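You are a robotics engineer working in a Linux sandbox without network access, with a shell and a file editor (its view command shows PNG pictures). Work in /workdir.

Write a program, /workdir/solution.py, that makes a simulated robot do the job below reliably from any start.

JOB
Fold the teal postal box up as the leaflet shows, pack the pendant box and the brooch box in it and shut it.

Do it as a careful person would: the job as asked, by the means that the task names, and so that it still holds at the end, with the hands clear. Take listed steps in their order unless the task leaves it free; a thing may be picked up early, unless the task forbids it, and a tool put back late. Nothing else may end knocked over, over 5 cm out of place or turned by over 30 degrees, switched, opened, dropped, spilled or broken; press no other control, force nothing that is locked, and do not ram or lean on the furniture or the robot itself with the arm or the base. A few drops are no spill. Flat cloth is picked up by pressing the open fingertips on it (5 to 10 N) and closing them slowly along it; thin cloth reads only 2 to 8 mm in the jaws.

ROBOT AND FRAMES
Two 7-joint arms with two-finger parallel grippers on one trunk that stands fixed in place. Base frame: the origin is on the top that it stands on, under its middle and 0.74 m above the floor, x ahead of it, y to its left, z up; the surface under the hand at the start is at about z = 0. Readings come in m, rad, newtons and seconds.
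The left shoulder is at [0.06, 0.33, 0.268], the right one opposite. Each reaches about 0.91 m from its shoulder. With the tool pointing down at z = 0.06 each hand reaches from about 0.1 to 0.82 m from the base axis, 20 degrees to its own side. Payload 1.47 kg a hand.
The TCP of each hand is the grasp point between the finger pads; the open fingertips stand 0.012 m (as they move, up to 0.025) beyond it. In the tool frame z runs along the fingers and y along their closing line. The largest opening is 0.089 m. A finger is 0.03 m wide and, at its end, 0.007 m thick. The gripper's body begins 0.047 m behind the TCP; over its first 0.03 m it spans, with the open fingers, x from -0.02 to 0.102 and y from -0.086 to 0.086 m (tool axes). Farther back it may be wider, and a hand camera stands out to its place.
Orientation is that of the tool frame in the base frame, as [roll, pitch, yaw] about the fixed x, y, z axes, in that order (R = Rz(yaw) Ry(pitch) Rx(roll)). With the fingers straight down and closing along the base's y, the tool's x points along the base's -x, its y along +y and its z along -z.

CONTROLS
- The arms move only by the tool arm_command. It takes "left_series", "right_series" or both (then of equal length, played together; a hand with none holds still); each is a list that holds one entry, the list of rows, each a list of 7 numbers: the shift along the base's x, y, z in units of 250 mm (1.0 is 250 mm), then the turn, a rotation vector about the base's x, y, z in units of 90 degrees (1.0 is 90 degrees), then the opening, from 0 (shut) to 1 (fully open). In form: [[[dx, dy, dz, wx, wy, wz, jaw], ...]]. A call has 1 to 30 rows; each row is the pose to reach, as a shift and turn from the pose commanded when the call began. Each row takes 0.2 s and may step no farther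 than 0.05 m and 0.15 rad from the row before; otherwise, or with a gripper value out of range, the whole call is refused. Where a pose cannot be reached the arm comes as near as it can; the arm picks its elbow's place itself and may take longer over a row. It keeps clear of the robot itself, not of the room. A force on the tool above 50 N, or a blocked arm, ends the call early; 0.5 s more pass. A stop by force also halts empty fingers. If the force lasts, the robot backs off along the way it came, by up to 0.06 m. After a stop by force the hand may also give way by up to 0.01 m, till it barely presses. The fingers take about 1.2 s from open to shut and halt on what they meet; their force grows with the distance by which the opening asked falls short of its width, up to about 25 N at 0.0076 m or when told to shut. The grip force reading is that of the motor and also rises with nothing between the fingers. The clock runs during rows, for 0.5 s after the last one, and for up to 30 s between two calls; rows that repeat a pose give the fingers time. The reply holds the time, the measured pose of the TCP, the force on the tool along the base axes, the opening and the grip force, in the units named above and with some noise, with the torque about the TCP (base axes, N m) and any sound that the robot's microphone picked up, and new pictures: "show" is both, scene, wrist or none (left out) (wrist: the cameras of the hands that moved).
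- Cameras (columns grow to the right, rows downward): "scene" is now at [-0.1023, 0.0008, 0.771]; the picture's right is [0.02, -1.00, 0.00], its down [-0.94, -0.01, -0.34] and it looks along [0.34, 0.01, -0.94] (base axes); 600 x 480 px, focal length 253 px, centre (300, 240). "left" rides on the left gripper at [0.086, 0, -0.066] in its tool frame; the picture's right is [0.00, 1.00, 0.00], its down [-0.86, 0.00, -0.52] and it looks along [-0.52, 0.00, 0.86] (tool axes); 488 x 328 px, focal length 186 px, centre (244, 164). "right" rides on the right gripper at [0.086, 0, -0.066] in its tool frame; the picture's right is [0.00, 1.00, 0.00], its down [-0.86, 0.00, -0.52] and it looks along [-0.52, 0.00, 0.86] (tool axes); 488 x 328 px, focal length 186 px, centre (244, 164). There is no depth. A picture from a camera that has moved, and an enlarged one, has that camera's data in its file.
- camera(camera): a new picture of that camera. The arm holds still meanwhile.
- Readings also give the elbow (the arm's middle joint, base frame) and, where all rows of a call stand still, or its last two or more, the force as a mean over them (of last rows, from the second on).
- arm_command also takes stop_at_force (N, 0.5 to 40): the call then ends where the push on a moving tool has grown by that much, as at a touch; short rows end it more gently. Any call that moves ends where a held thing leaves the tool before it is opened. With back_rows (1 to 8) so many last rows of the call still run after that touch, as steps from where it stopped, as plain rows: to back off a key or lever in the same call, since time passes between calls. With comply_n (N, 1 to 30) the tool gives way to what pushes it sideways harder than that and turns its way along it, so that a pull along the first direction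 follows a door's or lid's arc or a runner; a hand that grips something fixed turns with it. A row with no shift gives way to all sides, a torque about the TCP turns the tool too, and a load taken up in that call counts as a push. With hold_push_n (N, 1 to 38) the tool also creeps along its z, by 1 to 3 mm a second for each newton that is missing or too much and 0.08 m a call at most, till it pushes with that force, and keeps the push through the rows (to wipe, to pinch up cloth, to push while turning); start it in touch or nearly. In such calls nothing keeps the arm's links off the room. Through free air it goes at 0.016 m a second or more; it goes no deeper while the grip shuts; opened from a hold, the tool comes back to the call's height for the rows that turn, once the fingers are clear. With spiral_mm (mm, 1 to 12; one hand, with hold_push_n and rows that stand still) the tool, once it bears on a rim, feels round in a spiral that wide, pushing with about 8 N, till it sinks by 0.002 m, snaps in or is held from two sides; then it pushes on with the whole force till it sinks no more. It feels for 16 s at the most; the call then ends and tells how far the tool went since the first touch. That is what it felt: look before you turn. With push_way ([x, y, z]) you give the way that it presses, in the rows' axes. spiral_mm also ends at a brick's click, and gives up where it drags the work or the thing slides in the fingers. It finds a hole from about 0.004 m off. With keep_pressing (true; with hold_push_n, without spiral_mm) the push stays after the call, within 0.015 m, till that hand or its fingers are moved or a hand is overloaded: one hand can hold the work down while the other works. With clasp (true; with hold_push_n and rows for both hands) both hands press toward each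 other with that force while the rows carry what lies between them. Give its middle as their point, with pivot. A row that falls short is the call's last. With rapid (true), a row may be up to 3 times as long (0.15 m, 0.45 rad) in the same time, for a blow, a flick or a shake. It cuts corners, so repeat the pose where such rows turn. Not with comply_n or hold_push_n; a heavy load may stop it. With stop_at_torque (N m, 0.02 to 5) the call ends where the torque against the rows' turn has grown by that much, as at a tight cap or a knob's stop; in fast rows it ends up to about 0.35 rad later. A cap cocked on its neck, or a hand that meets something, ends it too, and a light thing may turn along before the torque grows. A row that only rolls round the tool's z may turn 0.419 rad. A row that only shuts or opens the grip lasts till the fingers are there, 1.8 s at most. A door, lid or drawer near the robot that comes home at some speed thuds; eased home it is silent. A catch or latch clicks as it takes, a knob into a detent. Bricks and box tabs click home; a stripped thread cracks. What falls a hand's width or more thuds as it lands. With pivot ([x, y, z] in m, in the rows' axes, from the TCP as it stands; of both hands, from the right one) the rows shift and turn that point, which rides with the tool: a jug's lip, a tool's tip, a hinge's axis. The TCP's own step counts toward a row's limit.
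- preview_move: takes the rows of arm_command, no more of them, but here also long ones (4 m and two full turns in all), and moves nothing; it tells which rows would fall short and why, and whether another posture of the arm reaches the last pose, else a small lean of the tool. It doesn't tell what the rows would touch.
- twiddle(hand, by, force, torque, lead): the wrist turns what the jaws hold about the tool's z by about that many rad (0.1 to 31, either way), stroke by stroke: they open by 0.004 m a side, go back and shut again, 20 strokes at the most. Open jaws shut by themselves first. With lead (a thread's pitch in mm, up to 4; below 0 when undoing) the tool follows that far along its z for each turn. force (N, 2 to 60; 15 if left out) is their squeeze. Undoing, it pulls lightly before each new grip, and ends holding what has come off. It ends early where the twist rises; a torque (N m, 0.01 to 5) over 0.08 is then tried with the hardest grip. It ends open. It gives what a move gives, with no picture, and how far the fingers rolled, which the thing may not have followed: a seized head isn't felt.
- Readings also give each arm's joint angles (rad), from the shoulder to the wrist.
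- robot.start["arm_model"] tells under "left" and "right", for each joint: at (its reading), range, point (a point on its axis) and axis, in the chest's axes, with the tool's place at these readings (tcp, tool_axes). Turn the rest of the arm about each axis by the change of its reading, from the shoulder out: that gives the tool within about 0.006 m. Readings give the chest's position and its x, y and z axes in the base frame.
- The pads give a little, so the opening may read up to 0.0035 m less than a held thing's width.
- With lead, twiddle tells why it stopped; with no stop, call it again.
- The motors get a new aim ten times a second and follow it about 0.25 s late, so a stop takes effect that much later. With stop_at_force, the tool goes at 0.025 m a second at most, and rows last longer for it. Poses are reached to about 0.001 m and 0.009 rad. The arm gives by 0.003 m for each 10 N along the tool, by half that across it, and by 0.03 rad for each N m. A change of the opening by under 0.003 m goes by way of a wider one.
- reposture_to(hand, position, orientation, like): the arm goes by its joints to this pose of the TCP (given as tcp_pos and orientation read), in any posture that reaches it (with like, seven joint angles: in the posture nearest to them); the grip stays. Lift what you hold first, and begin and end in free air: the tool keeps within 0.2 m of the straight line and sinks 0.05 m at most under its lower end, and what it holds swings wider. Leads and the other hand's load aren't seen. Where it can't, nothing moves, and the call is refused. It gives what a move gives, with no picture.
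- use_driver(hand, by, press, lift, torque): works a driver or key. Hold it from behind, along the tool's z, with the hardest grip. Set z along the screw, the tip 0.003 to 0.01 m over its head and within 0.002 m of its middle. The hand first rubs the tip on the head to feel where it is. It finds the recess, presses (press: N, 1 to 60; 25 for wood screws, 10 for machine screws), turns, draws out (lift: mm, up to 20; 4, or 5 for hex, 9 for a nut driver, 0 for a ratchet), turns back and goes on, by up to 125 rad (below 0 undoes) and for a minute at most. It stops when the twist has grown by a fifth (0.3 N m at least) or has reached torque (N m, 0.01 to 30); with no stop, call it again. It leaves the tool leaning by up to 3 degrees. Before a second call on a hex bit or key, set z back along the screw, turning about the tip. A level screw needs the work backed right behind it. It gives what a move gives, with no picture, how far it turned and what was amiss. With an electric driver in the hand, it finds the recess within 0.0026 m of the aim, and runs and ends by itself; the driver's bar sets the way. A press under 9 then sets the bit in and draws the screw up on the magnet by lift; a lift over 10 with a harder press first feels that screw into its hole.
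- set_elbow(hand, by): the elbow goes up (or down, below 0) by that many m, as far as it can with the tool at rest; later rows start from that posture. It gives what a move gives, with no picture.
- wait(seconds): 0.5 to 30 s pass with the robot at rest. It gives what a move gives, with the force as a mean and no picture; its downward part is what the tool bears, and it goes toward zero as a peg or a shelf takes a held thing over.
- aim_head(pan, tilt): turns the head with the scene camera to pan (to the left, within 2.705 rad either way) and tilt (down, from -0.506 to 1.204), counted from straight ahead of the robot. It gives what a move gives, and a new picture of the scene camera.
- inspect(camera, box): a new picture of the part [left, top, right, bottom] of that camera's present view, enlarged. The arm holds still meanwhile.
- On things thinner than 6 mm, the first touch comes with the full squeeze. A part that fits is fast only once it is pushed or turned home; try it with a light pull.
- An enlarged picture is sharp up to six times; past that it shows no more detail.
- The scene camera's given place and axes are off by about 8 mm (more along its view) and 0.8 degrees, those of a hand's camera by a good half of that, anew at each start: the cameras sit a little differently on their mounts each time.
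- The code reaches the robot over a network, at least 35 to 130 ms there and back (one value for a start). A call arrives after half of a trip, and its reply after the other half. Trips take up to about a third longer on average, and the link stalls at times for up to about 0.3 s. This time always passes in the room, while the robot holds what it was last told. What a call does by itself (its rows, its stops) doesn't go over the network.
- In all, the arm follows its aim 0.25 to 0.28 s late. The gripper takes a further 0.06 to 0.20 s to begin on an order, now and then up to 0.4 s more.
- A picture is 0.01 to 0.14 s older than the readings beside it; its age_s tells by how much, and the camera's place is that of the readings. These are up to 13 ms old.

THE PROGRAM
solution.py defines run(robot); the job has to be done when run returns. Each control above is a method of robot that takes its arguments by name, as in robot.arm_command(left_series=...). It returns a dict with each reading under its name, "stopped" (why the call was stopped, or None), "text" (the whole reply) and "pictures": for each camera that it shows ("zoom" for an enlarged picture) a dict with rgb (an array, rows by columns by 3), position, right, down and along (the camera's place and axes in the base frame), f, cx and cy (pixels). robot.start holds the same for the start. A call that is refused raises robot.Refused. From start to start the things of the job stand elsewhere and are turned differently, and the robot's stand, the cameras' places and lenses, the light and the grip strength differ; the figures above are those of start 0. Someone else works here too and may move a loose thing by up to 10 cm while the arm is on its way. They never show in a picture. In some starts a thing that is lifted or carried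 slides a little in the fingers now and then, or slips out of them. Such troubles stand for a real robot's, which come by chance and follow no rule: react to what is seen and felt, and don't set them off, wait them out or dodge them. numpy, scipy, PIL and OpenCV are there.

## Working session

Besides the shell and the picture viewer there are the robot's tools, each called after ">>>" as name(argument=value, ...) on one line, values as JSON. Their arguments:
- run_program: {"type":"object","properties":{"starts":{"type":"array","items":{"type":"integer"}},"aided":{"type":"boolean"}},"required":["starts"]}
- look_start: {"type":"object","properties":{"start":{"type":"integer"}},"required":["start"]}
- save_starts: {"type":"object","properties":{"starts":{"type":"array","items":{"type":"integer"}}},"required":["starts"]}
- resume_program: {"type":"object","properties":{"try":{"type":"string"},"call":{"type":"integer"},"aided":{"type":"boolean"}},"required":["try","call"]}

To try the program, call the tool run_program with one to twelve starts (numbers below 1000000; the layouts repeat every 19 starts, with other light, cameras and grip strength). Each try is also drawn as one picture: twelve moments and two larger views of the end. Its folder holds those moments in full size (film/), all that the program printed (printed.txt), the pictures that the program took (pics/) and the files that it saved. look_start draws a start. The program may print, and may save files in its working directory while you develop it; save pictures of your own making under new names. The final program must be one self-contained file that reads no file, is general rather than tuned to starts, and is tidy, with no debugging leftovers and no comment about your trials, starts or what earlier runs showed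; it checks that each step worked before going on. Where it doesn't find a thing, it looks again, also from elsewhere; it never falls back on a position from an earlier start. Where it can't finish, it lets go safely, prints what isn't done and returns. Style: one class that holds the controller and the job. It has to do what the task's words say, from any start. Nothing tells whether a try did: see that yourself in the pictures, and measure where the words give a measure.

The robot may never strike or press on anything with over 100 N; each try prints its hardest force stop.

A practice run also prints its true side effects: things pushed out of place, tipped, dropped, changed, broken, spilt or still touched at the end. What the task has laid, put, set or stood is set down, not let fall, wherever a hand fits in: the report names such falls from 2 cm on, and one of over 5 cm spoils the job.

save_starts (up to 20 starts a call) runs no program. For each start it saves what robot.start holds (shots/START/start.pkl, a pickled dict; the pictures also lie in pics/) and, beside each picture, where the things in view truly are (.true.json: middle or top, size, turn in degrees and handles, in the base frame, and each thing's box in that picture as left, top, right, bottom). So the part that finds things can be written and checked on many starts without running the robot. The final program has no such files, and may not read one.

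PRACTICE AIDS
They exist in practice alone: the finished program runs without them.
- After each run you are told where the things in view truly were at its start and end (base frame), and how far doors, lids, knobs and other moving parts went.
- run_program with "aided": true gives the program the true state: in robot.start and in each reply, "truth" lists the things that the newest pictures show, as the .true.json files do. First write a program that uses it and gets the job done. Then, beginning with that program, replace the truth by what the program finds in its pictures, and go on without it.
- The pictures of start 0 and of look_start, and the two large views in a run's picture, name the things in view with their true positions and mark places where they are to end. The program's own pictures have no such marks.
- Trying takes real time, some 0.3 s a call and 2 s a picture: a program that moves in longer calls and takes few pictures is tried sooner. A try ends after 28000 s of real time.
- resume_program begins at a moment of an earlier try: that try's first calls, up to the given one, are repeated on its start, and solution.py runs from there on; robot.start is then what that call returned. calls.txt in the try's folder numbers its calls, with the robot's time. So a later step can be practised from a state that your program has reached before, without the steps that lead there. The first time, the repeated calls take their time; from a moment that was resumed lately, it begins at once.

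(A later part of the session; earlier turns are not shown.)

>>> run_program(starts=[1,2,3,4,5,6], aided=true)

```text
start 1: the program ran to its end; ended at 960 s after 580 calls; force stops 1, the hardest at 50 N; side effects: none; picture: runs/064_start1/film.png
truly, at the start (base frame, m): teal postal box middle [0.222, 0.034, 0.002], turned 86.0 degrees; pendant box middle [0.046, -0.183, 0.009], turned -55.0 degrees; teal postal box inside top [0.22, 0.034, 0.003], turned 86.0 degrees; brooch box middle [0.26, 0.249, 0.009], turned 34.0 degrees; teal postal box left front ear middle [0.304, -0.081, 0.002], turned to -0.0 degrees (shut 90.0, open 0.0); teal postal box inner wall middle [0.36, 0.024, 0.002], turned to -0.0 degrees (shut 90.0, open 0.0); teal postal box wall top middle [0.334, 0.026, 0.002], turned to -0.0 degrees (shut 90.0, open 0.0); teal postal box right front ear middle [0.318, 0.137, 0.002], turned to -0.0 degrees (shut 90.0, open 0.0); teal postal box front wall middle [0.308, 0.028, 0.002], turned to -0.0 degrees (shut 90.0, open 0.0); teal postal box left side middle [0.214, -0.075, 0.002], turned to 0.0 degrees (shut 90.0, open 0.0); teal postal box right side middle [0.229, 0.143, 0.002], turned to 0.0 degrees (shut 90.0, open 0.0); teal postal box left back ear middle [0.129, -0.069, 0.002], turned to 0.0 degrees (shut 90.0, open 0.0); teal postal box back wall middle [0.135, 0.04, 0.002], turned to -0.0 degrees (shut 90.0, open 0.0); teal postal box right back ear middle [0.143, 0.148, 0.002], turned to 0.0 degrees (shut 90.0, open 0.0)
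truly, at the end (base frame, m): teal postal box middle [0.268, -0.166, 0.002], turned 14.0 degrees; teal postal box inside top [0.267, -0.164, 0.003], turned 14.0 degrees; teal postal box wall top middle [0.283, -0.225, 0.047], turned to 82.5 degrees (shut 90.0, open 0.0); teal postal box front wall middle [0.284, -0.228, 0.024], turned to 89.4 degrees (shut 90.0, open 0.0); teal postal box inner wall middle [0.282, -0.221, 0.025], turned to 96.5 degrees (shut 90.0, open 0.0); teal postal box lid middle [0.266, -0.159, 0.045], turned to 94.3 degrees (shut 90.0, open 0.0); teal postal box left side middle [0.184, -0.187, 0.024], turned to 89.7 degrees (shut 90.0, open 0.0); teal postal box right lid wing middle [0.345, -0.141, 0.028], turned to 93.9 degrees (shut 90.0, open 0.0); teal postal box right side middle [0.352, -0.144, 0.024], turned to 89.6 degrees (shut 90.0, open 0.0); teal postal box back wall middle [0.252, -0.102, 0.024], turned to 87.3 degrees (shut 90.0, open 0.0)
truly, parts that move: teal postal box left front ear turns from 90 (shut) to 0 (open) degrees: -0 at the start, -9.6 to 143.5 on the way, 89.6 at the end; teal postal box inner wall turns from 90 (shut) to 0 (open) degrees: -0 at the start, -0 to 108.1 on the way, 96.5 at the end; teal postal box wall top turns from 90 (shut) to 0 (open) degrees: -0 at the start, -0 to 98.2 on the way, 82.5 at the end; teal postal box right front ear turns from 90 (shut) to 0 (open) degrees: -0 at the start, -9 to 140.7 on the way, 89.6 at the end; teal postal box front wall turns from 90 (shut) to 0 (open) degrees: -0 at the start, -0 to 90.6 on the way, 89.4 at the end; teal postal box left side turns from 90 (shut) to 0 (open) degrees: 0 at the start, 0 to 139.1 on the way, 89.7 at the end; teal postal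 box right side turns from 90 (shut) to 0 (open) degrees: 0 at the start, 0 to 138.7 on the way, 89.6 at the end; teal postal box left back ear turns from 90 (shut) to 0 (open) degrees: 0 at the start, -9.6 to 167.8 on the way, 89.4 at the end
   STOP 95 stopped in row 15 (right hand): the force on the tool passed its limit [-1.0, 3.7, 7.3] [-0.4, -2.6, 0.6]
  setback: the right hand was stopped: stopped in row 15 (right hand): the force on the tool passed its limit at 50 N (the readings are from after the stop); the commanded pose is now the measured one
The postal box is folded, packed and shut.

start 2: the program ran to its end; ended at 844 s after 431 calls; force stops 0; side effects: none; picture: runs/064_start2/film.png
truly, at the start (base frame, m): teal postal box middle [0.146, 0.003, 0.002], turned -87.0 degrees; pendant box middle [0.139, 0.24, 0.009], turned -75.0 degrees; teal postal box inside top [0.147, 0.003, 0.003], turned -87.0 degrees; brooch box middle [0.175, -0.277, 0.009], turned 39.0 degrees; postal box leaflet middle [0.547, -0.034, 0.133], turned -76.0 degrees; teal postal box left lid wing middle [0.311, 0.11, 0.002], turned to 0.0 degrees (shut 90.0, open 0.0); teal postal box lid flap middle [0.391, 0.015, 0.002], turned to 0.0 degrees (shut 90.0, open 0.0); teal postal box right lid wing middle [0.321, -0.087, 0.002], turned to 0.0 degrees (shut 90.0, open 0.0); teal postal box lid middle [0.314, 0.012, 0.002], turned to -0.0 degrees (shut 90.0, open 0.0); teal postal box left back ear middle [0.226, 0.116, 0.002], turned to 0.0 degrees (shut 90.0, open 0.0); teal postal box right back ear middle [0.237, -0.101, 0.002], turned to 0.0 degrees (shut 90.0, open 0.0); teal postal box back wall middle [0.232, 0.007, 0.002], turned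 to -0.0 degrees (shut 90.0, open 0.0); teal postal box left side middle [0.14, 0.112, 0.002], turned to 0.0 degrees (shut 90.0, open 0.0); teal postal box right side middle [0.151, -0.106, 0.002], turned to 0.0 degrees (shut 90.0, open 0.0)
truly, at the end (base frame, m): teal postal box middle [0.273, -0.189, 0.037], turned 51.0 degrees; pendant box middle [0.139, 0.24, 0.009], turned -75.0 degrees; teal postal box inside top [0.272, -0.187, 0.038], turned 51.0 degrees; brooch box middle [0.251, -0.501, 0.009], turned 45.0 degrees; teal postal box wall top middle [0.293, -0.205, 0.109], turned to 81.3 degrees (shut 90.0, open 0.0); teal postal box front wall middle [0.305, -0.214, 0.092], turned to 89.4 degrees (shut 90.0, open 0.0); teal postal box inner wall middle [0.3, -0.21, 0.089], turned to 97.7 degrees (shut 90.0, open 0.0); teal postal box left side middle [0.209, -0.248, 0.056], turned to 88.7 degrees (shut 90.0, open 0.0); teal postal box right side middle [0.318, -0.113, 0.056], turned to 88.7 degrees (shut 90.0, open 0.0); teal postal box left back ear middle [0.185, -0.196, 0.022], turned to 88.4 degrees (shut 90.0, open 0.0); teal postal box right back ear middle [0.262, -0.101, 0.022], turned to 88.3 degrees (shut 90.0, open 0.0); teal postal box back wall middle [0.214, -0.141, 0.002], turned to 34.0 degrees (shut 90.0, open 0.0); postal box leaflet middle [0.547, -0.034, 0.133], turned -76.0 degrees; teal postal box lid middle [0.151, -0.09, 0.002], turned to -0.0 degrees (shut 90.0, open 0.0); teal postal box left lid wing middle [0.087, -0.165, 0.002], turned to 0.5 degrees (shut 90.0, open 0.0); teal postal box right lid wing middle [0.2, -0.026, 0.018], turned to 95.8 degrees (shut 90.0, open 0.0)
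truly, parts that move: teal postal box left lid wing turns from 90 (shut) to 0 (open) degrees: 0 at the start, 0 to 0.5 on the way, 0.5 at the end; teal postal box lid flap turns from 90 (shut) to 0 (open) degrees: 0 at the start, 0 to 0.4 on the way, 0.4 at the end; teal postal box right lid wing turns from 90 (shut) to 0 (open) degrees: 0 at the start, 0 to 170.1 on the way, 95.8 at the end; teal postal box lid turns from 90 (shut) to 0 (open) degrees: -0 at the start, -0.3 to 0.5 on the way, -0 at the end; teal postal box left back ear turns from 90 (shut) to 0 (open) degrees: 0 at the start, -6.3 to 169.3 on the way, 88.4 at the end; teal postal box right back ear turns from 90 (shut) to 0 (open) degrees: 0 at the start, -7.5 to 169.2 on the way, 88.3 at the end; teal postal box back wall turns from 90 (shut) to 0 (open) degrees: -0 at the start, -0.3 to 82 on the way, 34 at the end; teal postal box left side turns from 90 (shut) to 0 (open) degrees: 0 at the start, 0 to 137.5 on the way, 88.7 at the end
  setback: no hand can take the pendant box where it is to go
  setback: no hand can take the pendant box where it is to go
  setback: no hand can take the pendant box where it is to go
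  setback: no hand can take the pendant box where it is to go
   STOP 48 stopped in row 5 (right hand): the force on the tool changed by as muc [0.8, 0.0, 0.3] [0.3, -0.8, 3.7]
  setback: the right hand was stopped: stopped in row 5 (right hand): the force on the tool changed by as much as was asked; the commanded pose now lies on the row's line, as far along as the tool got
  setback: reposture_to was refused: it found no way there; nothing moved
  setback: reposture_to was refused: it found no way there; nothing moved
  setback: reposture_to was refused: it found no way there; nothing moved
  setback: reposture_to was refused: it found no way there; nothing moved
  setback: reposture_to was refused: it found no way there; nothing moved
  setback: reposture_to was refused: it found no way there; nothing moved
  setback: reposture_to was refused: it found no way there; nothing moved
  setback: reposture_to was refused: it found no way there; nothing moved
  setback: reposture_to was refused: it found no way there; nothing moved
  setback: reposture_to was refused: it found no way there; nothing moved
  setback: reposture_to was refused: it found no way there; nothing moved
  setback: reposture_to was refused: it found no way there; nothing moved
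  setback: reposture_to was refused: it found no way there; nothing moved
  setback: reposture_to was refused: it found no way there; nothing moved
  setback: reposture_to was refused: it found no way there; nothing moved
  setback: reposture_to was refused: it found no way there; nothing moved
  setback: reposture_to was refused: it found no way there; nothing moved
  setback: reposture_to was refused: it found no way there; nothing moved
Not done: could not fold the left wing and fold the flap.

start 3: the program ran to its end; ended at 1262 s after 756 calls; force stops 0; side effects: none; picture: runs/064_start3/film.png
truly, at the start (base frame, m): teal postal box middle [0.236, 0.256, 0.002], turned -149.0 degrees; pendant box middle [0.47, 0.318, 0.009], turned 102.0 degrees; teal postal box inside top [0.236, 0.255, 0.003], turned -149.0 degrees; brooch box middle [0.077, 0.084, 0.009], turned 82.0 degrees; postal box leaflet middle [0.498, -0.056, 0.133], turned -149.0 degrees; teal postal box lid flap middle [0.36, 0.045, 0.002], turned to 0.0 degrees (shut 90.0, open 0.0); teal postal box lid middle [0.321, 0.111, 0.002], turned to -0.0 degrees (shut 90.0, open 0.0); teal postal box left lid wing middle [0.407, 0.159, 0.002], turned to 0.0 degrees (shut 90.0, open 0.0); teal postal box right lid wing middle [0.238, 0.059, 0.002], turned to 0.0 degrees (shut 90.0, open 0.0); teal postal box back wall middle [0.28, 0.181, 0.002], turned to -0.0 degrees (shut 90.0, open 0.0); teal postal box left back ear middle [0.373, 0.237, 0.002], turned to 0.0 degrees (shut 90.0, open 0.0); teal postal box right back ear middle [0.186, 0.126, 0.002], turned to 0.0 degrees (shut 90.0, open 0.0); teal postal box left front ear middle [0.284, 0.388, 0.002], turned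 to -0.0 degrees (shut 90.0, open 0.0); teal postal box left side middle [0.33, 0.312, 0.002], turned to 0.0 degrees (shut 90.0, open 0.0); teal postal box right side middle [0.142, 0.201, 0.002], turned to 0.0 degrees (shut 90.0, open 0.0); teal postal box inner wall middle [0.165, 0.375, 0.002], turned to -0.0 degrees (shut 90.0, open 0.0)
truly, at the end (base frame, m): teal postal box middle [0.277, 0.201, 0.002], turned 129.0 degrees; teal postal box inside top [0.275, 0.2, 0.003], turned 129.0 degrees; teal postal box wall top middle [0.324, 0.24, 0.047], turned to 82.2 degrees (shut 90.0, open 0.0); teal postal box lid middle [0.271, 0.197, 0.045], turned to 94.4 degrees (shut 90.0, open 0.0); teal postal box inner wall middle [0.321, 0.237, 0.025], turned to 96.9 degrees (shut 90.0, open 0.0); teal postal box front wall middle [0.327, 0.242, 0.024], turned to 89.4 degrees (shut 90.0, open 0.0); teal postal box right side middle [0.222, 0.269, 0.024], turned to 89.5 degrees (shut 90.0, open 0.0); teal postal box left lid wing middle [0.324, 0.135, 0.028], turned to 93.7 degrees (shut 90.0, open 0.0); teal postal box left side middle [0.331, 0.134, 0.024], turned to 89.6 degrees (shut 90.0, open 0.0); teal postal box back wall middle [0.226, 0.161, 0.024], turned to 87.3 degrees (shut 90.0, open 0.0); postal box leaflet middle [0.498, -0.056, 0.133], turned -149.0 degrees
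truly, parts that move: teal postal box lid flap turns from 90 (shut) to 0 (open) degrees: 0 at the start, 0 to 93.3 on the way, 85.2 at the end; teal postal box lid turns from 90 (shut) to 0 (open) degrees: -0 at the start, -0.3 to 94.4 on the way, 94.4 at the end; teal postal box left lid wing turns from 90 (shut) to 0 (open) degrees: 0 at the start, 0 to 169.6 on the way, 93.7 at the end; teal postal box right lid wing turns from 90 (shut) to 0 (open) degrees: 0 at the start, 0 to 171.1 on the way, 94 at the end; teal postal box back wall turns from 90 (shut) to 0 (open) degrees: -0 at the start, -0.3 to 90.6 on the way, 87.3 at the end; teal postal box left back ear turns from 90 (shut) to 0 (open) degrees: 0 at the start, -6 to 167 on the way, 89.4 at the end; teal postal box right back ear turns from 90 (shut) to 0 (open) degrees: 0 at the start, -5 to 166.6 on the way, 89.4 at the end; teal postal box left front ear turns from 90 (shut) to 0 (open) degrees: -0 at the start, -6 to 144 on the way, 89.6 at the end
  setback: reposture_to was refused: it found no way there; nothing moved
  setback: reposture_to was refused: it found no way there; nothing moved
  setback: reposture_to was refused: it found no way there; nothing moved
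  setback: reposture_to was refused: it found no way there; nothing moved
  setback: reposture_to was refused: it found no way there; nothing moved
  setback: reposture_to was refused: it found no way there; nothing moved
  setback: reposture_to was refused: it found no way there; nothing moved
  setback: reposture_to was refused: it found no way there; nothing moved
  setback: reposture_to was refused: it found no way there; nothing moved
  setback: the pendant box does not stay in its place
The postal box is folded, packed and shut.

start 4: the program ran to its end; ended at 272 s after 161 calls; force stops 0; side effects: none; picture: runs/064_start4/film.png
truly, at the start (base frame, m): teal postal box middle [0.184, -0.001, 0.002], turned 81.0 degrees; pendant box middle [0.2, -0.292, 0.009], turned 168.0 degrees; teal postal box inside top [0.182, -0.001, 0.003], turned 81.0 degrees; brooch box middle [0.102, 0.219, 0.009], turned 59.0 degrees; teal postal box right front ear middle [0.29, 0.092, 0.002], turned to -0.0 degrees (shut 90.0, open 0.0); teal postal box inner wall middle [0.32, -0.023, 0.002], turned to -0.0 degrees (shut 90.0, open 0.0); teal postal box wall top middle [0.295, -0.019, 0.002], turned to -0.0 degrees (shut 90.0, open 0.0); teal postal box front wall middle [0.27, -0.015, 0.002], turned to -0.0 degrees (shut 90.0, open 0.0); teal postal box right side middle [0.202, 0.107, 0.002], turned to 0.0 degrees (shut 90.0, open 0.0); teal postal box left front ear middle [0.254, -0.123, 0.002], turned to -0.0 degrees (shut 90.0, open 0.0); teal postal box right back ear middle [0.117, 0.121, 0.002], turned to 0.0 degrees (shut 90.0, open 0.0); teal postal box back wall middle [0.098, 0.013, 0.002], turned to -0.0 degrees (shut 90.0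, open 0.0); teal postal box left side middle [0.166, -0.109, 0.002], turned to 0.0 degrees (shut 90.0, open 0.0)
truly, at the end (base frame, m): teal postal box middle [0.163, -0.048, 0.002], turned 71.0 degrees; pendant box middle [0.251, 0.25, 0.009], turned 90.0 degrees; teal postal box inside top [0.161, -0.048, 0.003], turned 71.0 degrees; brooch box middle [0.207, 0.136, 0.009], turned 105.0 degrees; teal postal box left front ear middle [0.211, -0.181, 0.002], turned to 0.2 degrees (shut 90.0, open 0.0); teal postal box inner wall middle [0.293, -0.094, 0.002], turned to 0.1 degrees (shut 90.0, open 0.0); teal postal box wall top middle [0.269, -0.085, 0.002], turned to 0.1 degrees (shut 90.0, open 0.0); teal postal box front wall middle [0.245, -0.077, 0.002], turned to 0.0 degrees (shut 90.0, open 0.0); teal postal box left side middle [0.127, -0.151, 0.002], turned to 0.1 degrees (shut 90.0, open 0.0); teal postal box right front ear middle [0.276, 0.008, 0.024], turned to -0.8 degrees (shut 90.0, open 0.0); teal postal box right side middle [0.192, 0.037, 0.024], turned to 81.6 degrees (shut 90.0, open 0.0); teal postal box right back ear middle [0.111, 0.065, 0.024], turned to -0.8 degrees (shut 90.0, open 0.0)
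truly, parts that move: teal postal box right front ear turns from 90 (shut) to 0 (open) degrees: -0 at the start, -7.8 to 0.3 on the way, -0.8 at the end; teal postal box inner wall turns from 90 (shut) to 0 (open) degrees: -0 at the start, -0 to 0.1 on the way, 0.1 at the end; teal postal box wall top turns from 90 (shut) to 0 (open) degrees: -0 at the start, -0.1 to 0.1 on the way, 0.1 at the end; teal postal box front wall turns from 90 (shut) to 0 (open) degrees: -0 at the start, -0 to -0 on the way, 0 at the end; teal postal box right side turns from 90 (shut) to 0 (open) degrees: 0 at the start, -0.2 to 138.2 on the way, 81.6 at the end; teal postal box left front ear turns from 90 (shut) to 0 (open) degrees: -0 at the start, -0 to 0.2 on the way, 0.2 at the end; teal postal box right back ear turns from 90 (shut) to 0 (open) degrees: 0 at the start, -7.8 to 0.4 on the way, -0.8 at the end; teal postal box back wall turns from 90 (shut) to 0 (open) degrees: -0 at the start, -0.1 to 0.1 on the way, -0 at the end
  setback: there is no place where the next step can be done
  setback: there is no place where the next step can be done
  setback: there is no place where the next step can be done
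  setback: there is no place where the next step can be done
  setback: there is no place where the next step can be done
  setback: there is no place where the next step can be done
  setback: there is no place where the next step can be done
  setback: there is no place where the next step can be done
  setback: there is no place where the next step can be done
  setback: there is no place where the next step can be done
  setback: there is no place where the next step can be done
  setback: there is no place where the next step can be done
  setback: there is no place where the next step can be done
  setback: there is no place where the next step can be done
Not done: could not fold the left side.

start 5: the program ran to its end; ended at 2146 s after 1857 calls; force stops 0; side effects: none; picture: runs/064_start5/film.png
truly, at the start (base frame, m): teal postal box middle [0.14, 0.089, 0.002], turned -80.0 degrees; pendant box middle [0.26, 0.307, 0.009], turned -58.0 degrees; teal postal box inside top [0.142, 0.089, 0.003], turned -80.0 degrees; brooch box middle [0.054, -0.207, 0.009], turned 90.0 degrees; postal box leaflet middle [0.537, 0.116, 0.133], turned -83.0 degrees; teal postal box right lid wing middle [0.326, 0.021, 0.002], turned to 0.0 degrees (shut 90.0, open 0.0); teal postal box lid flap middle [0.382, 0.131, 0.002], turned to 0.0 degrees (shut 90.0, open 0.0); teal postal box lid middle [0.306, 0.118, 0.002], turned to -0.0 degrees (shut 90.0, open 0.0); teal postal box right back ear middle [0.244, -0.003, 0.002], turned to 0.0 degrees (shut 90.0, open 0.0); teal postal box back wall middle [0.226, 0.104, 0.002], turned to -0.0 degrees (shut 90.0, open 0.0); teal postal box left lid wing middle [0.292, 0.216, 0.002], turned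 to 0.0 degrees (shut 90.0, open 0.0); teal postal box right side middle [0.159, -0.018, 0.002], turned to 0.0 degrees (shut 90.0, open 0.0); teal postal box left back ear middle [0.207, 0.211, 0.002], turned to 0.0 degrees (shut 90.0, open 0.0); teal postal box left side middle [0.122, 0.197, 0.002], turned to 0.0 degrees (shut 90.0, open 0.0); teal postal box right front ear middle [0.071, -0.034, 0.002], turned to -0.0 degrees (shut 90.0, open 0.0); teal postal box front wall middle [0.055, 0.074, 0.002], turned to -0.0 degrees (shut 90.0, open 0.0)
truly, at the end (base frame, m): teal postal box middle [0.317, -0.006, 0.002], turned 171.0 degrees; teal postal box inside top [0.317, -0.008, 0.003], turned 171.0 degrees; postal box leaflet middle [0.537, 0.116, 0.133], turned -83.0 degrees; teal postal box wall top middle [0.327, 0.054, 0.047], turned to 83.4 degrees (shut 90.0, open 0.0); teal postal box back wall middle [0.307, -0.071, 0.024], turned to 87.3 degrees (shut 90.0, open 0.0); teal postal box front wall middle [0.328, 0.057, 0.024], turned to 89.4 degrees (shut 90.0, open 0.0); teal postal box inner wall middle [0.327, 0.05, 0.025], turned to 95.8 degrees (shut 90.0, open 0.0); teal postal box lid middle [0.316, -0.013, 0.045], turned to 94.3 degrees (shut 90.0, open 0.0); teal postal box left lid wing middle [0.397, -0.024, 0.028], turned to 93.7 degrees (shut 90.0, open 0.0); teal postal box left side middle [0.403, -0.021, 0.024], turned to 89.5 degrees (shut 90.0, open 0.0); teal postal box right side middle [0.232, 0.008, 0.024], turned to 89.9 degrees (shut 90.0, open 0.0)
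truly, parts that move: teal postal box right lid wing turns from 90 (shut) to 0 (open) degrees: 0 at the start, 0 to 170.2 on the way, 94.1 at the end; teal postal box lid flap turns from 90 (shut) to 0 (open) degrees: 0 at the start, 0 to 97.1 on the way, 85.2 at the end; teal postal box lid turns from 90 (shut) to 0 (open) degrees: -0 at the start, -0.3 to 94.4 on the way, 94.3 at the end; teal postal box right back ear turns from 90 (shut) to 0 (open) degrees: 0 at the start, -6.8 to 167.9 on the way, 89.4 at the end; teal postal box back wall turns from 90 (shut) to 0 (open) degrees: -0 at the start, -0.2 to 90.6 on the way, 87.3 at the end; teal postal box left lid wing turns from 90 (shut) to 0 (open) degrees: 0 at the start, 0 to 169.9 on the way, 93.7 at the end; teal postal box right side turns from 90 (shut) to 0 (open) degrees: 0 at the start, 0 to 137.7 on the way, 89.9 at the end; teal postal box left back ear turns from 90 (shut) to 0 (open) degrees: 0 at the start, -2.8 to 167.6 on the way, 89.4 at the end
  setback: the fingers closed to 0 mm, not to 50 mm
  setback: the fingers closed to 0 mm, not to 10 mm
The postal box is folded, packed and shut.

start 6: the program ran to its end; ended at 1690 s after 1364 calls; force stops 1, the hardest at 50 N; side effects: none; picture: runs/064_start6/film.png
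truly, at the start (base frame, m): teal postal box middle [0.257, 0.312, 0.002], turned -145.0 degrees; pendant box middle [0.481, 0.516, 0.009], turned 93.0 degrees; teal postal box inside top [0.258, 0.311, 0.003], turned -145.0 degrees; brooch box middle [0.203, 0.004, 0.009], turned 125.0 degrees; postal box leaflet middle [0.499, 0.026, 0.133], turned -144.0 degrees; teal postal box lid flap middle [0.398, 0.112, 0.002], turned to 0.0 degrees (shut 90.0, open 0.0); teal postal box lid middle [0.354, 0.175, 0.002], turned to -0.0 degrees (shut 90.0, open 0.0); teal postal box left side middle [0.347, 0.375, 0.002], turned to 0.0 degrees (shut 90.0, open 0.0); teal postal box left front ear middle [0.295, 0.448, 0.002], turned to -0.0 degrees (shut 90.0, open 0.0); teal postal box left lid wing middle [0.436, 0.229, 0.002], turned to 0.0 degrees (shut 90.0, open 0.0); teal postal box right lid wing middle [0.275, 0.116, 0.002], turned to 0.0 degrees (shut 90.0, open 0.0); teal postal box left back ear middle [0.396, 0.304, 0.002], turned to 0.0 degrees (shut 90.0, open 0.0); teal postal box back wall middle [0.307, 0.241, 0.002], turned to -0.0 degrees (shut 90.0, open 0.0); teal postal box front wall middle [0.207, 0.383, 0.002], turned to -0.0 degrees (shut 90.0, open 0.0); teal postal box right back ear middle [0.218, 0.179, 0.002], turned to 0.0 degrees (shut 90.0, open 0.0); teal postal box right side middle [0.168, 0.249, 0.002], turned to 0.0 degrees (shut 90.0, open 0.0)
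truly, at the end (base frame, m): teal postal box middle [0.412, 0.312, 0.002], turned 139.0 degrees; pendant box middle [0.698, 0.5, 0.009], turned 90.0 degrees; teal postal box inside top [0.411, 0.311, 0.003], turned 139.0 degrees; brooch box middle [0.651, 0.351, 0.009], turned -135.0 degrees; teal postal box left back ear middle [0.422, 0.22, 0.03], turned to 84.7 degrees (shut 90.0, open 0.0); teal postal box right back ear middle [0.321, 0.309, 0.029], turned to 86.2 degrees (shut 90.0, open 0.0); teal postal box back wall middle [0.355, 0.247, 0.002], turned to 0.0 degrees (shut 90.0, open 0.0); teal postal box left side middle [0.482, 0.251, 0.023], turned to 73.9 degrees (shut 90.0, open 0.0); teal postal box right side middle [0.343, 0.372, 0.024], turned to 77.1 degrees (shut 90.0, open 0.0); teal postal box left front ear middle [0.507, 0.32, 0.031], turned to 74.8 degrees (shut 90.0, open 0.0); teal postal box right front ear middle [0.409, 0.406, 0.03], turned to 74.3 degrees (shut 90.0, open 0.0); teal postal box inner wall middle [0.477, 0.386, 0.037], turned to 9.8 degrees (shut 90.0, open 0.0); teal postal box front wall middle [0.469, 0.377, 0.006], turned to 10.3 degrees (shut 90.0, open 0.0); teal postal box wall top middle [0.483, 0.393, 0.013], turned to 93.2 degrees (shut 90.0, open 0.0); teal postal box lid middle [0.301, 0.186, 0.002], turned to -0.0 degrees (shut 90.0, open 0.0); teal postal box left lid wing middle [0.373, 0.118, 0.002], turned to 0.6 degrees (shut 90.0, open 0.0)
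truly, parts that move: teal postal box lid flap turns from 90 (shut) to 0 (open) degrees: 0 at the start, 0 to 0.5 on the way, 0.3 at the end; teal postal box lid turns from 90 (shut) to 0 (open) degrees: -0 at the start, -0.3 to 0.1 on the way, -0 at the end; teal postal box left side turns from 90 (shut) to 0 (open) degrees: 0 at the start, 0 to 136.3 on the way, 73.9 at the end; teal postal box left front ear turns from 90 (shut) to 0 (open) degrees: -0 at the start, -3.9 to 143.9 on the way, 74.8 at the end; teal postal box left lid wing turns from 90 (shut) to 0 (open) degrees: 0 at the start, 0 to 1 on the way, 0.6 at the end; teal postal box right lid wing turns from 90 (shut) to 0 (open) degrees: 0 at the start, 0 to 0.8 on the way, 0.5 at the end; teal postal box left back ear turns from 90 (shut) to 0 (open) degrees: 0 at the start, -3.8 to 163.2 on the way, 84.7 at the end; teal postal box back wall turns from 90 (shut) to 0 (open) degrees: -0 at the start, -0.4 to 0.3 on the way, 0 at the end
   STOP 1084 stopped in row 15 (right hand): the force on the tool passed its limit [-0.7, -0.7, 4.5] [-1.1, -1.3, 3.0]
  setback: the right hand was stopped: stopped in row 15 (right hand): the force on the tool passed its limit at 50 N (the readings are from after the stop); the commanded pose is now the measured one
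  setback: the fingers closed to 0 mm, not to 10 mm
  setback: the fingers closed to 0 mm, not to 10 mm
  setback: the fingers closed to 0 mm, not to 10 mm
  setback: the fingers closed to 0 mm, not to 10 mm
  setback: the fingers closed to 0 mm, not to 10 mm
  setback: the fingers closed to 0 mm, not to 10 mm
  setback: the fingers closed to 0 mm, not to 10 mm
  setback: the fingers closed to 0 mm, not to 10 mm
  setback: the fingers closed to 0 mm, not to 10 mm
Not done: could not lock the front wall.
```

```bash
cd /workdir
cut -c1-150 runs/064_start1/log.txt | head -42; awk '$1>=88 && $1<=100' runs/064_start1/trace.txt; grep -E "tight|LEAF|!|STOP" runs/064_start1/log.txt | cut -c1-150 | tail -n +3
```

```text
   [1] postal  q0.95 224,27,85 err -6.6 -2.8 -0.7
   [1] pendant q0.95 44,-189,-56 err -1.8 -6.2 -0.7
   [1] brooch  q0.99 267,243,33 err 6.5 -6.5 -0.8
   [41] calibra q0.90 222,34,86 err -0.3 -0.3 0.2
   [43] pendant q0.88 45,-186,-55 err -1.2 -2.8 -0.2
   LEAFLET 46 [-192.   30.   95.] est err [ 9.2 21.6] -0.6
   [48] pendant q0.85 46,-184,-54 err -0.2 -1.1 0.8
   [59] pendant q0.81 252,-299,-45 err -0.4 -0.8 0.3
   [60] brooch  q1.00 262,250,34 err 1.9 0.7 0.4
   [65] brooch  q0.75 262,247,34 err 2.0 -1.7 -0.2
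   [76] brooch  q0.75 251,249,45 err 1.4 -2.0 0.3
fold the left side with the right hand
   [83] postal  q0.84 222,34,86 err -0.1 -0.4 0.2
   STOP 95 stopped in row 15 (right hand): the force on the tool passed its limit [-1.0, 3.7, 7.3] [-0.4, -2.6, 0.6]
   [101] postal  q0.85 222,34,86 err -0.2 -0.4 0.1 ls=31
  setback: the right hand was stopped: stopped in row 15 (right hand): the force on the tool passed its limit at 50 N (the readings are from after the
fold the left side with the right hand
   [106] postal  q0.89 223,34,86 err 0.1 -0.6 0.1
      peek ls=139 lfe=-10 lbe=-10
   [125] postal  q0.88 220,35,87 err 0.9 -0.6 0.5 ls=83
fold the right side with the left hand
   [131] postal  q0.82 220,34,86 err -0.5 -0.8 0.2
   STOP 144 stopped in row 5 (left hand): the held thing left the tool; the comman [0.9, 1.0, 1.7] [0.5, -3.8, 6.3]
      peek rs=139 rfe=-9 rbe=-9
   [157] postal  q0.83 218,30,85 err -1.1 -0.8 0.1 rs=84(82)
fold the left front ear with the right hand
   [163] postal  q0.74 218,31,85 err -0.1 -0.6 0.4
   [175] postal  q0.77 218,30,85 err -0.2 -0.6 0.5 lfe=77(75)
fold the right front ear with the left hand
   [181] postal  q0.79 217,30,85 err -0.6 -0.2 0.3
   [193] postal  q0.75 218,31,85 err -0.5 -0.6 0.3 rfe=74
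   [194] brooch  q0.97 251,251,44 err 0.8 0.4 -1.0
   [194] pendant q0.81 252,-300,-45 err 0.0 -2.0 0.3
   shift from [218.  31.  85.] to [293.  31. 175.]
   [199] postal  q0.74 218,31,85 err -0.6 -0.5 0.2
   [208] postal  q0.71 293,30,175 err -0.3 0.5 0.2
fold the left back ear with the right hand
   [221] postal  q0.77 293,30,175 err 0.3 0.2 0.3
   [233] postal  q0.77 293,31,175 err 0.1 0.0 0.3 ls=77 lbe=90(88)
fold the right back ear with the left hand
   [240] postal  q0.87 293,31,175 err -0.3 0.1 0.3
   [252] postal  q0.74 294,31,175 err -0.5 0.3 0.2 rs=77 rbe=90(88)
88 l [  5.5 -30.1   8.5] w48 [ 7.8  1.8 30.8] [ 0.4 -1.1  0. ]
89 r [-155.3  -29.2    8.4] w24 [ 7.6  2.7 30.1] [-0.   0.5  0.7]
90 r [-154.1  -29.8    0.3] w25 [ 7.3  2.9 30. ] [ 0.6 -0.4  1.9]
91 r [-146.5  -30.6    0.4] w25 [ 4.7  4.1 30. ] [-10.5  -1.4   7.8]
92 r [-146.5  -30.5    0.5] w25 [ 5.9  3.2 29.4] [-17.1  -0.9  15.8]
93 r [-146.5  -30.5    0.5] w25 [ 5.8  2.9 29.5] [-7.3 -1.1  1.9]
94 r [-146.4  -30.3    0.6] w25 [ 4.9  3.2 30. ] [-14.1  -4.4   2.9]
95 r [-124.1  -29.3   37.3] w24 [3.6 1.2 7.3] [-2.6  0.2  0.6]
97 r [-124.4  -30.   100.6] w30 [2.1 0.  6.9] [-0.6 -0.  -0.1]
98 l [  5.8 -30.5  99.4] w50 [-0.4 -0.1 -0.1] [-0.6  0.4 -0.2]
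   STOP 144 stopped in row 5 (left hand): the held thing left the tool; the comman [0.9, 1.0, 1.7] [0.5, -3.8, 6.3]
   ! 298 heard: click, click
   tight 541 right -1 9 [ 309.3 -154.4  101.1]
```

```bash
cd /workdir && grep -v "postal  q0.[6-9]" runs/064_start6/log.txt | cut -c1-150 | uniq | awk '!s[substr($0,1,22)]++ || /shift/' | head -70
```

```text
   [1] pendant q0.68 488,523,92 err 6.7 7.0 -0.6
   [1] brooch  q0.84 197,7,34 err -5.8 3.3 -0.6
   tight 2 right -10 17 [461.8  29.1 241.1]
   LEAFLET 2 [ 499.   26. -144.] est err [11.8 -4.3] 0.0
   tight 3 right -10 17 [461.9  29.1 241.1]
   tight 5 right -10 17 [461.9  29.1 241.1]
   tight 6 right -10 17 [461.9  29.1 241.1]
   [32] calibra q0.88 257,313,215 err 0.1 -0.4 0.1
   [34] pendant q1.00 485,519,92 err 3.7 3.0 -1.4
   [39] pendant q0.72 483,518,93 err 1.8 2.2 -0.2
   [43] pendant q0.72 482,518,93 err 1.3 2.5 -0.1
   [54] pendant q0.71 700,502,90 err 2.1 2.1 0.3
   [55] brooch  q1.00 203,3,35 err -0.5 -0.6 0.5
   [64] brooch  q0.73 205,2,35 err 1.9 -2.3 0.4
   [76] brooch  q0.90 652,353,135 err 0.7 1.5 -0.1
   [77] brooch  q0.98 652,352,135 err 0.9 1.1 0.2
   [77] pendant q0.98 700,501,89 err 2.2 1.2 -1.4
   shift from [257. 313. 215.] to [407. 288. 125.]
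   shift from [265. 371. 189.] to [390. 321. 119.]
   STOP 299 stopped in row 9 (left hand): the held thing left the tool; the comman [-0.7, 0.3, 2.4] [-0.1, 0.1, 0.3]
   STOP 328 stopped in row 4 (left hand): the held thing left the tool; the comman [-1.1, -0.5, 3.2] [-0.1, 1.2, 0.3]
   STOP 422 stopped in row 6 (left hand): the held thing left the tool; the comman [-0.9, 0.9, 3.6] [-0.3, -0.3, 0.0]
   [508] brooch  q0.98 652,352,136 err 0.9 0.8 0.7
   shift from [385. 335. 141.] to [385. 285. 131.]
   [717] pendant q1.00 702,503,88 err 3.9 2.6 -1.6
   shift from [376. 299. 136.] to [401. 299. 126.]
fold the left side with the right hand
      peek ls=136
fold the right side with the left hand
      peek rs=137
fold the left back ear with the right hand
fold the right front ear with the left hand
   [947] brooch  q0.98 652,352,136 err 1.0 0.6 1.0
   shift from [400. 305. 129.] to [425. 280. 109.]
fold the right back ear with the left hand
   shift from [425. 281. 108.] to [125. 131. 108.]
fold the left front ear with the right hand
   tight 1014 right -9 4 [183.3  96.8  11.9]
   tight 1015 right -2 4 [243.2  97.3  12.1]
curl the front wall with the right hand
   [1050] pendant q0.99 702,502,89 err 4.0 2.2 -1.1
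   shift from [131. 133. 108.] to [356. 283. -42.]
lock the front wall with the right hand
   STOP 1084 stopped in row 15 (right hand): the force on the tool passed its limit [-0.7, -0.7, 4.5] [-1.1, -1.3, 3.0]
  setback: the right hand was stopped: stopped in row 15 (right hand): the force on the tool passed its limit at 50 N (the readings are from after the
  setback: the fingers closed to 0 mm, not to 10 mm
   shift from [382. 307. -42.] to [357. 207. 118.]
   shift from [341. 214. 119.] to [416. 314. 139.]
Not done: could not lock the front wall.
```

```bash
cd /workdir && grep -n "" runs/064_start6/log.txt | awk -F: '$1>=20' | cut -d: -f2- | awk '/shift/ {print; next} /postal/ && n++<34 {print substr($0,1,60)}' | head -44; grep -A14 "^curl" runs/064_start6/log.txt | cut -c1-130; awk '$1>=1026 && $1<=1100' runs/064_start6/trace.txt
```

```text
   [85] postal  q0.92 257,312,215 err -0.2 0.1 0.0
   [93] postal  q0.94 247,338,207 err 0.1 -0.2 -0.1
   [98] postal  q0.95 247,338,207 err -0.0 -0.4 -0.0
   [106] postal  q0.92 252,349,200 err -0.3 -0.2 0.0
   [111] postal  q0.93 252,349,200 err -0.2 -0.2 0.0
   [119] postal  q0.94 252,349,199 err -0.1 -0.2 0.2
   [124] postal  q0.93 253,349,199 err -0.2 -0.2 0.1
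   [132] postal  q0.94 252,349,198 err -0.1 -0.2 0.4
   [137] postal  q0.94 252,349,198 err -0.0 -0.3 0.4
   [145] postal  q0.94 253,351,197 err 0.0 -0.1 0.4
   [150] postal  q0.93 253,351,197 err 0.1 -0.1 0.4
   [158] postal  q0.92 254,352,197 err -0.0 -0.4 -0.4
   [163] postal  q0.93 254,352,197 err -0.1 -0.4 -0.4
   [171] postal  q0.92 255,354,196 err -0.3 -0.5 -0.4
   [176] postal  q0.93 255,354,196 err -0.0 -0.5 -0.4
   [184] postal  q0.91 257,357,194 err 0.0 -0.5 0.3
   [189] postal  q0.94 257,357,194 err 0.1 -0.5 0.4
   [197] postal  q0.91 259,360,193 err -0.1 -0.5 0.0
   [202] postal  q0.94 259,360,193 err -0.0 -0.5 0.1
   [210] postal  q0.92 260,362,192 err 0.1 -0.3 -0.5
   [215] postal  q0.93 260,362,192 err -0.1 -0.4 -0.6
   [223] postal  q0.90 259,364,192 err 0.3 -0.5 -0.2
   [228] postal  q0.92 260,364,192 err 0.0 -0.5 -0.3
   [236] postal  q0.90 262,367,191 err 0.2 -0.6 -0.4
   [241] postal  q0.92 263,367,191 err 0.1 -0.7 -0.4
   [249] postal  q0.91 266,369,190 err -0.1 -0.5 -0.2
   [254] postal  q0.94 266,368,190 err 0.0 -0.5 -0.2
   [262] postal  q0.92 266,369,189 err 0.1 -0.4 -0.5
   [267] postal  q0.92 266,369,189 err -0.3 -0.5 -0.6
   [275] postal  q0.92 265,370,189 err -0.1 -0.5 0.3
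   [280] postal  q0.93 265,370,189 err -0.1 -0.5 0.3
   [288] postal  q0.92 265,371,189 err 0.1 -0.4 0.0
   shift from [265. 371. 189.] to [390. 321. 119.]
   [295] postal  q0.84 265,371,189 err 0.1 -0.9 0.0
   [305] postal  q0.84 316,378,178 err 0.2 -0.6 -0.2
   shift from [385. 335. 141.] to [385. 285. 131.]
   shift from [376. 299. 136.] to [401. 299. 126.]
   shift from [400. 305. 129.] to [425. 280. 109.]
   shift from [425. 281. 108.] to [125. 131. 108.]
   shift from [131. 133. 108.] to [356. 283. -42.]
   shift from [382. 307. -42.] to [357. 207. 118.]
   shift from [341. 214. 119.] to [416. 314. 139.]
curl the front wall with the right hand
   [1030] postal  q0.73 126,132,108 err 0.8 0.3 0.3
   [1049] postal  q0.68 131,133,108 err 0.5 1.5 0.1 fw=12 wt=50(52) rs=82(79)
   [1050] pendant q0.99 702,502,89 err 4.0 2.2 -1.1
   shift from [131. 133. 108.] to [356. 283. -42.]
   [1055] postal  q0.69 131,132,108 err -0.0 2.0 0.0
   [1066] postal  q0.75 355,281,-42 err -0.1 1.8 0.1
lock the front wall with the right hand
   [1073] postal  q0.76 354,280,-42 err -0.1 -0.3 0.2 fw=27(9) wt=24(52)
   [1082] postal  q0.79 354,280,-42 err 0.0 -0.2 0.1 fw=27(9) wt=23(52)
   STOP 1084 stopped in row 15 (right hand): the force on the tool passed its limit [-0.7, -0.7, 4.5] [-1.1, -1.3, 3.0]
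   [1090] postal  q0.77 367,293,-42 err -0.4 -0.5 -0.3 fw=9(12) wt=58
  setback: the right hand was stopped: stopped in row 15 (right hand): the force on the tool passed its limit at 50 N (the reading
lock the front wall with the right hand
   [1095] postal  q0.76 368,293,-42 err -0.4 -0.1 -0.3
1031 l [-0.2 23.6 99.8] w44 [ 0.   1.  -0.5] [-0.4  0.6 -1.4]
1032 l [-0.9 24.  15.3] w44 [0.1 0.3 0.4] [ 0.3 -0.2  0.6]
1033 l [-0.5 23.6  7.2] w45 [ 3.9 -3.8 14.1] [-0.2  0.2 -0.4]
1034 l [-1.1 24.   6.7] w46 [ 5.3 -6.2 29.5] [0.6 0.1 0.2]
1035 l [-1.6 21.3  6.6] w46 [ 4.1  9.  26.2] [-0.3  0.3  0. ]
1036 r [  -1.3 -182.8    8.2] w25 [ 3.8  8.  26.1] [0.3 0.1 0.1]
1037 r [  -0.6 -182.6    0.4] w25 [ 3.   7.9 26.2] [0.2 0.3 2.5]
1038 r [  -0.5 -174.2    0.3] w25 [ 3.6  7.1 26.9] [ 1.  -4.2  1.8]
1039 r [  -0.6 -174.2    0.4] w25 [ 3.5  6.2 25.8] [ 0.3 -7.3 -0.4]
1040 r [  -0.7 -174.     0.8] w25 [ 2.9  6.9 27.2] [ -0.5 -10.2   0.3]
1041 r [  -0.3 -128.2   56.8] w25 [ 2.7  6.5 26.2] [-0.4 -3.   0.2]
1042 r [  -0.7 -118.4   56.7] w25 [ 3.3  6.3 26.7] [-1.4 -2.2  1.2]
1043 r [ -0.4 -52.4  58.2] w25 [ 2.6  7.2 25.8] [-0.3 -2.8  3.3]
1044 r [  -0.7 -164.5   65.4] w25 [ 3.1  7.2 26. ] [-0.5  1.1  0.8]
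1045 r [  -0.1 -162.7  100.4] w31 [ 3.1  5.9 26.6] [ 0.8  0.4 -0.1]
1046 l [  3.5  16.9 101.8] w49 [-0.  -0.4 -0.2] [ 0.5 -0.6  0.3]
1056 l [-85.6  -1.1  67.1] w36 [ 0.9  0.  -0.6] [-0.2  0.4  0.3]
1057 l [-86.4   0.   23. ] w36 [ 0.   0.1 -0.2] [ 0.4 -0.7  0.3]
1058 l [-86.2  -0.   22.5] w3 [-0.7 -0.7 -0.7] [-0.6  0.4  0.6]
1059 l [ -12.3 -325.1   22.6] w3 [0.6 0.4 1.1] [-1.5  0.3 -0.6]
1060 l [ 147.9 -216.1   22.8] w3 [-0.4 -0.7 -0.5] [ 0.   0.7 -0.4]
1061 l [ 147.8 -216.2   22.8] w3 [-0.5  0.3 -0.1] [ 0.3 -0.1  0.3]
1062 l [ 147.8 -216.2   23. ] w36 [0.5 0.2 0.8] [-0.6  0.2 -0.4]
1063 l [-87.9   0.7 101.5] w42 [ 0.6  0.4 -0.2] [-0.1  0.4  0.6]
1074 l [-0.7 24.5 99.9] w42 [ 0.3 -0.3  0.3] [0.  0.  0.3]
1075 l [-0.8 23.6 17.2] w42 [-0.3  0.   0.8] [-0.6  0.2 -0.9]
1076 l [-0.4 23.7  8.8] w43 [-2.1 -1.7 11.4] [-0.1  0.4  1. ]
1077 l [ 0.3 23.8  8.5] w44 [-4.4 -6.2 24.3] [0.  0.8 0.6]
1078 l [ 0.6 24.1  8.3] w45 [-6.1 -7.1 30.1] [-0.7  0.5  0.3]
1079 l [ 0.4 24.4  8.4] w44 [-4.2 -7.1 28.3] [ 0.4  0.3 -0.4]
1083 r [  -0.6 -168.8   27.8] w42 [-3.4 -7.3 27.1] [ 1.  -0.3  0. ]
1084 r [ -0.7 -58.3  54.8] w46 [-0.1 -1.   4.5] [ 0.  -1.7  3. ]
1086 r [ -0.8 -58.4 100.2] w49 [-0.4 -0.3  3.6] [-0.3 -0.1 -1.4]
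1087 l [-0.5 26.7 97.7] w47 [1.6 0.2 0. ] [0.3 0.1 0.3]
1096 l [  0.3  24.3 100.1] w47 [ 0.3 -0.2  0.1] [-0.   0.5  0.1]
1097 l [ 0.1 24.1 16.3] w47 [0.2 0.4 0.4] [ 0.4  0.3 -0.4]
1098 l [ 0.1 23.9  8.9] w48 [-2.  -3.7 10.6] [ 0.3 -0.2  0.7]
1099 l [ 0.6 24.3  8.6] w49 [-3.  -8.8 27.7] [1.1 0.4 0. ]
1100 l [ 0.7 24.3  8.3] w49 [-4.8 -7.1 26.9] [ 0.  -0.6 -0.6]
```

```bash
cd /workdir && for r in 059_start0 064_start1 064_start2 064_start3 064_start5; do echo == $r; grep -A2 "^curl" runs/$r/log.txt | grep postal | cut -c1-110; a=$(grep -A1 "^curl" runs/$r/log.txt | grep -o "\[[0-9]*\]" | head -1 | tr -d '[]'); awk -v a=$a '$1>a+8 && $1<a+18' runs/$r/trace.txt | grep -v "\] w[4-9]" | tail -6; grep -A4 "^lock" runs/$r/log.txt | grep -v "^lock" | grep -E "postal|setback" | cut -c1-130; done
```

```text
== 059_start0
   [294] postal  q0.81 257,-211,-337 err 0.0 -0.5 -0.5
   [316] postal  q0.79 257,-211,-337 err 0.1 0.3 -0.2 fw=26 wt=43
306 r [   2.  -175.4    0.6] w25 [ 1.4  7.  30.5] [ 0.  -8.3  2.5]
307 r [   2.1 -175.4    0.6] w25 [ 0.7  7.3 29.7] [ -1.6 -10.6   2.2]
308 r [   0.8 -131.5   57.7] w25 [ 1.   6.6 28.9] [ 0.2 -2.9 -0.5]
309 r [   0.7 -122.3   58.7] w25 [ 1.4  7.5 29. ] [ 0.9 -2.8 -0.3]
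310 r [ -0.3 -50.2  59. ] w25 [-0.2  7.2 29.1] [-0.1 -1.   4.3]
311 r [  -0.8 -165.1   65.2] w25 [-0.7  7.4 29.2] [ 0.2 -0.2  0.3]
   [323] postal  q0.76 257,-211,-337 err 0.3 -0.1 -0.3
   [332] postal  q0.72 257,-212,-337 err 0.2 0.9 -0.4 ls=75(72)
== 064_start1
   [257] postal  q0.74 294,31,175 err -0.2 -0.3 0.2
   [276] postal  q0.77 292,31,175 err 0.1 0.5 0.3 fw=24 wt=46(44)
267 l [  -1.  -173.7    0.3] w26 [ -2.1 -10.8   3.4] [ 2.3  6.1 29.5]
268 l [   0.  -130.4   57.8] w26 [ 0.3 -2.9  0.7] [ 1.8  6.9 30.5]
269 l [   0.  -122.5   59.4] w26 [ 0.6 -3.8  0.4] [ 2.2  6.5 29.4]
270 l [ -0.8 -49.1  59.1] w26 [ 1.  -2.1  4.4] [ 1.6  6.1 30.3]
271 l [   0.2 -163.1   65.5] w26 [-0.3  0.8  0. ] [ 2.6  6.5 29.9]
272 l [  -0.4 -164.3  100.6] w30 [ 0.  -0.4 -0.5] [ 1.3  6.6 29.9]
   [282] postal  q0.74 293,31,175 err -0.5 0.4 0.1
   [290] postal  q0.74 294,31,175 err -0.5 0.8 0.1
   [303] postal  q0.81 293,31,175 err -0.1 0.1 0.0 fw=90 wt=86(82) iw=95(97) ls=90 lfe=90 rs=89 rfe=90
== 064_start2
   [282] postal  q0.78 279,-193,50 err 0.7 -0.6 0.2
   [302] postal  q0.78 279,-191,50 err 1.1 0.2 0.2 fw=18 wt=50
293 r [   0.3 -174.     0.7] w25 [-0.1  2.6 25.7] [ -0.2 -11.   -0.3]
294 r [   0.1 -128.6   57.2] w24 [ 1.   3.5 27. ] [-0.6 -3.1  0.3]
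295 r [  -0.1 -119.9   57.4] w24 [ 0.8  3.5 27. ] [ 1.2 -2.9 -0.1]
296 r [  1.1 -50.7  58.5] w24 [ 0.7  2.5 27.8] [ 0.7 -2.   4.3]
297 r [  -1.3 -164.6   62.8] w24 [ 0.1  3.2 26.3] [-0.2 -0.1  1.3]
298 r [  -0.9 -164.6   99.2] w30 [-0.   2.8 26.8] [-0.7  0.7 -0.4]
   [307] postal  q0.77 278,-191,50 err 0.7 0.1 0.2
   [316] postal  q0.77 279,-193,50 err 0.5 0.3 0.1 rs=83(81)
== 064_start3
   [364] postal  q0.80 379,349,179 err -0.2 -1.8 0.8
   [384] postal  q0.78 378,349,179 err 0.4 -1.1 0.8 fw=32(30) wt=40(42)
375 l [  -0.3 -174.8    0.5] w25 [ 1.3 -9.9  1.8] [ 3.9  7.6 27.8]
376 l [   0.2 -130.6   56.5] w25 [ 0.4 -3.7  1.2] [ 2.3  8.4 29.2]
377 l [   0.3 -122.4   57.4] w25 [-0.4 -3.   0.7] [ 2.7  7.4 26.8]
378 l [  0.1 -50.7  57.8] w25 [ 0.5 -0.8  3.6] [ 2.3  7.9 27.1]
379 l [   0.1 -165.    65.1] w25 [-1.   0.1  0. ] [ 3.4  6.5 27.7]
380 l [  -0.4 -164.    99.8] w31 [-0.5  0.3  0.9] [ 2.   7.6 27.5]
   [389] postal  q0.75 379,349,179 err 0.2 -1.2 0.6
   [399] postal  q0.76 380,352,178 err 0.1 -1.2 0.4
   [412] postal  q0.82 382,352,178 err -0.7 -1.1 0.4 fw=91 wt=85(81) iw=95(98) ls=91(89) lfe=90
== 064_start5
   [1525] postal  q0.75 278,-86,-191 err -0.2 -0.8 0.4 lfe=81(75)
   [1547] postal  q0.77 277,-87,-190 err 0.2 -0.4 0.6 fw=13 wt=54(52) lfe=91(75)
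1537 l [  -0.1 -173.7    0.5] w26 [ -0.5 -10.8   5.8] [ 1.7  4.4 26.7]
1538 l [  -0.1 -173.7    0.5] w26 [-2.8 -8.1  2.4] [ 1.3  3.5 27.3]
1539 l [   0.1 -130.7   58. ] w25 [ 0.7 -4.3  0.4] [ 1.3  4.8 26. ]
1540 l [   0.1 -121.7   59.8] w25 [ 0.1 -2.3 -0.2] [ 0.3  5.1 27.2]
1541 l [  0.1 -50.1  58.1] w25 [-1.3 -3.7  3.7] [ 0.5  4.1 27. ]
1542 l [   0.7 -163.9   64.7] w25 [ 0.7 -0.3  0.6] [ 1.7  4.7 26.8]
   [1553] postal  q0.79 277,-87,-191 err -0.1 -0.4 0.5 lfe=77(75)
   [1562] postal  q0.74 278,-86,-191 err 0.0 0.1 0.4
   [1574] postal  q0.63 289,-30,-189 err -0.4 -0.1 -0.1 fw=53(48) wt=45(55) iw=23(52) lfe=109(79) rfe=89(80)
   [1579] postal  q0.68 288,-30,-189 err 0.3 -0.3 -0.0 wt=41(55) iw=13(52) lfe=102(79) rfe=81(80)
   [1588] postal  q0.73 289,-29,-189 err 0.2 0.3 -0.2 wt=43(55) iw=11(52) lfe=101(79)
```

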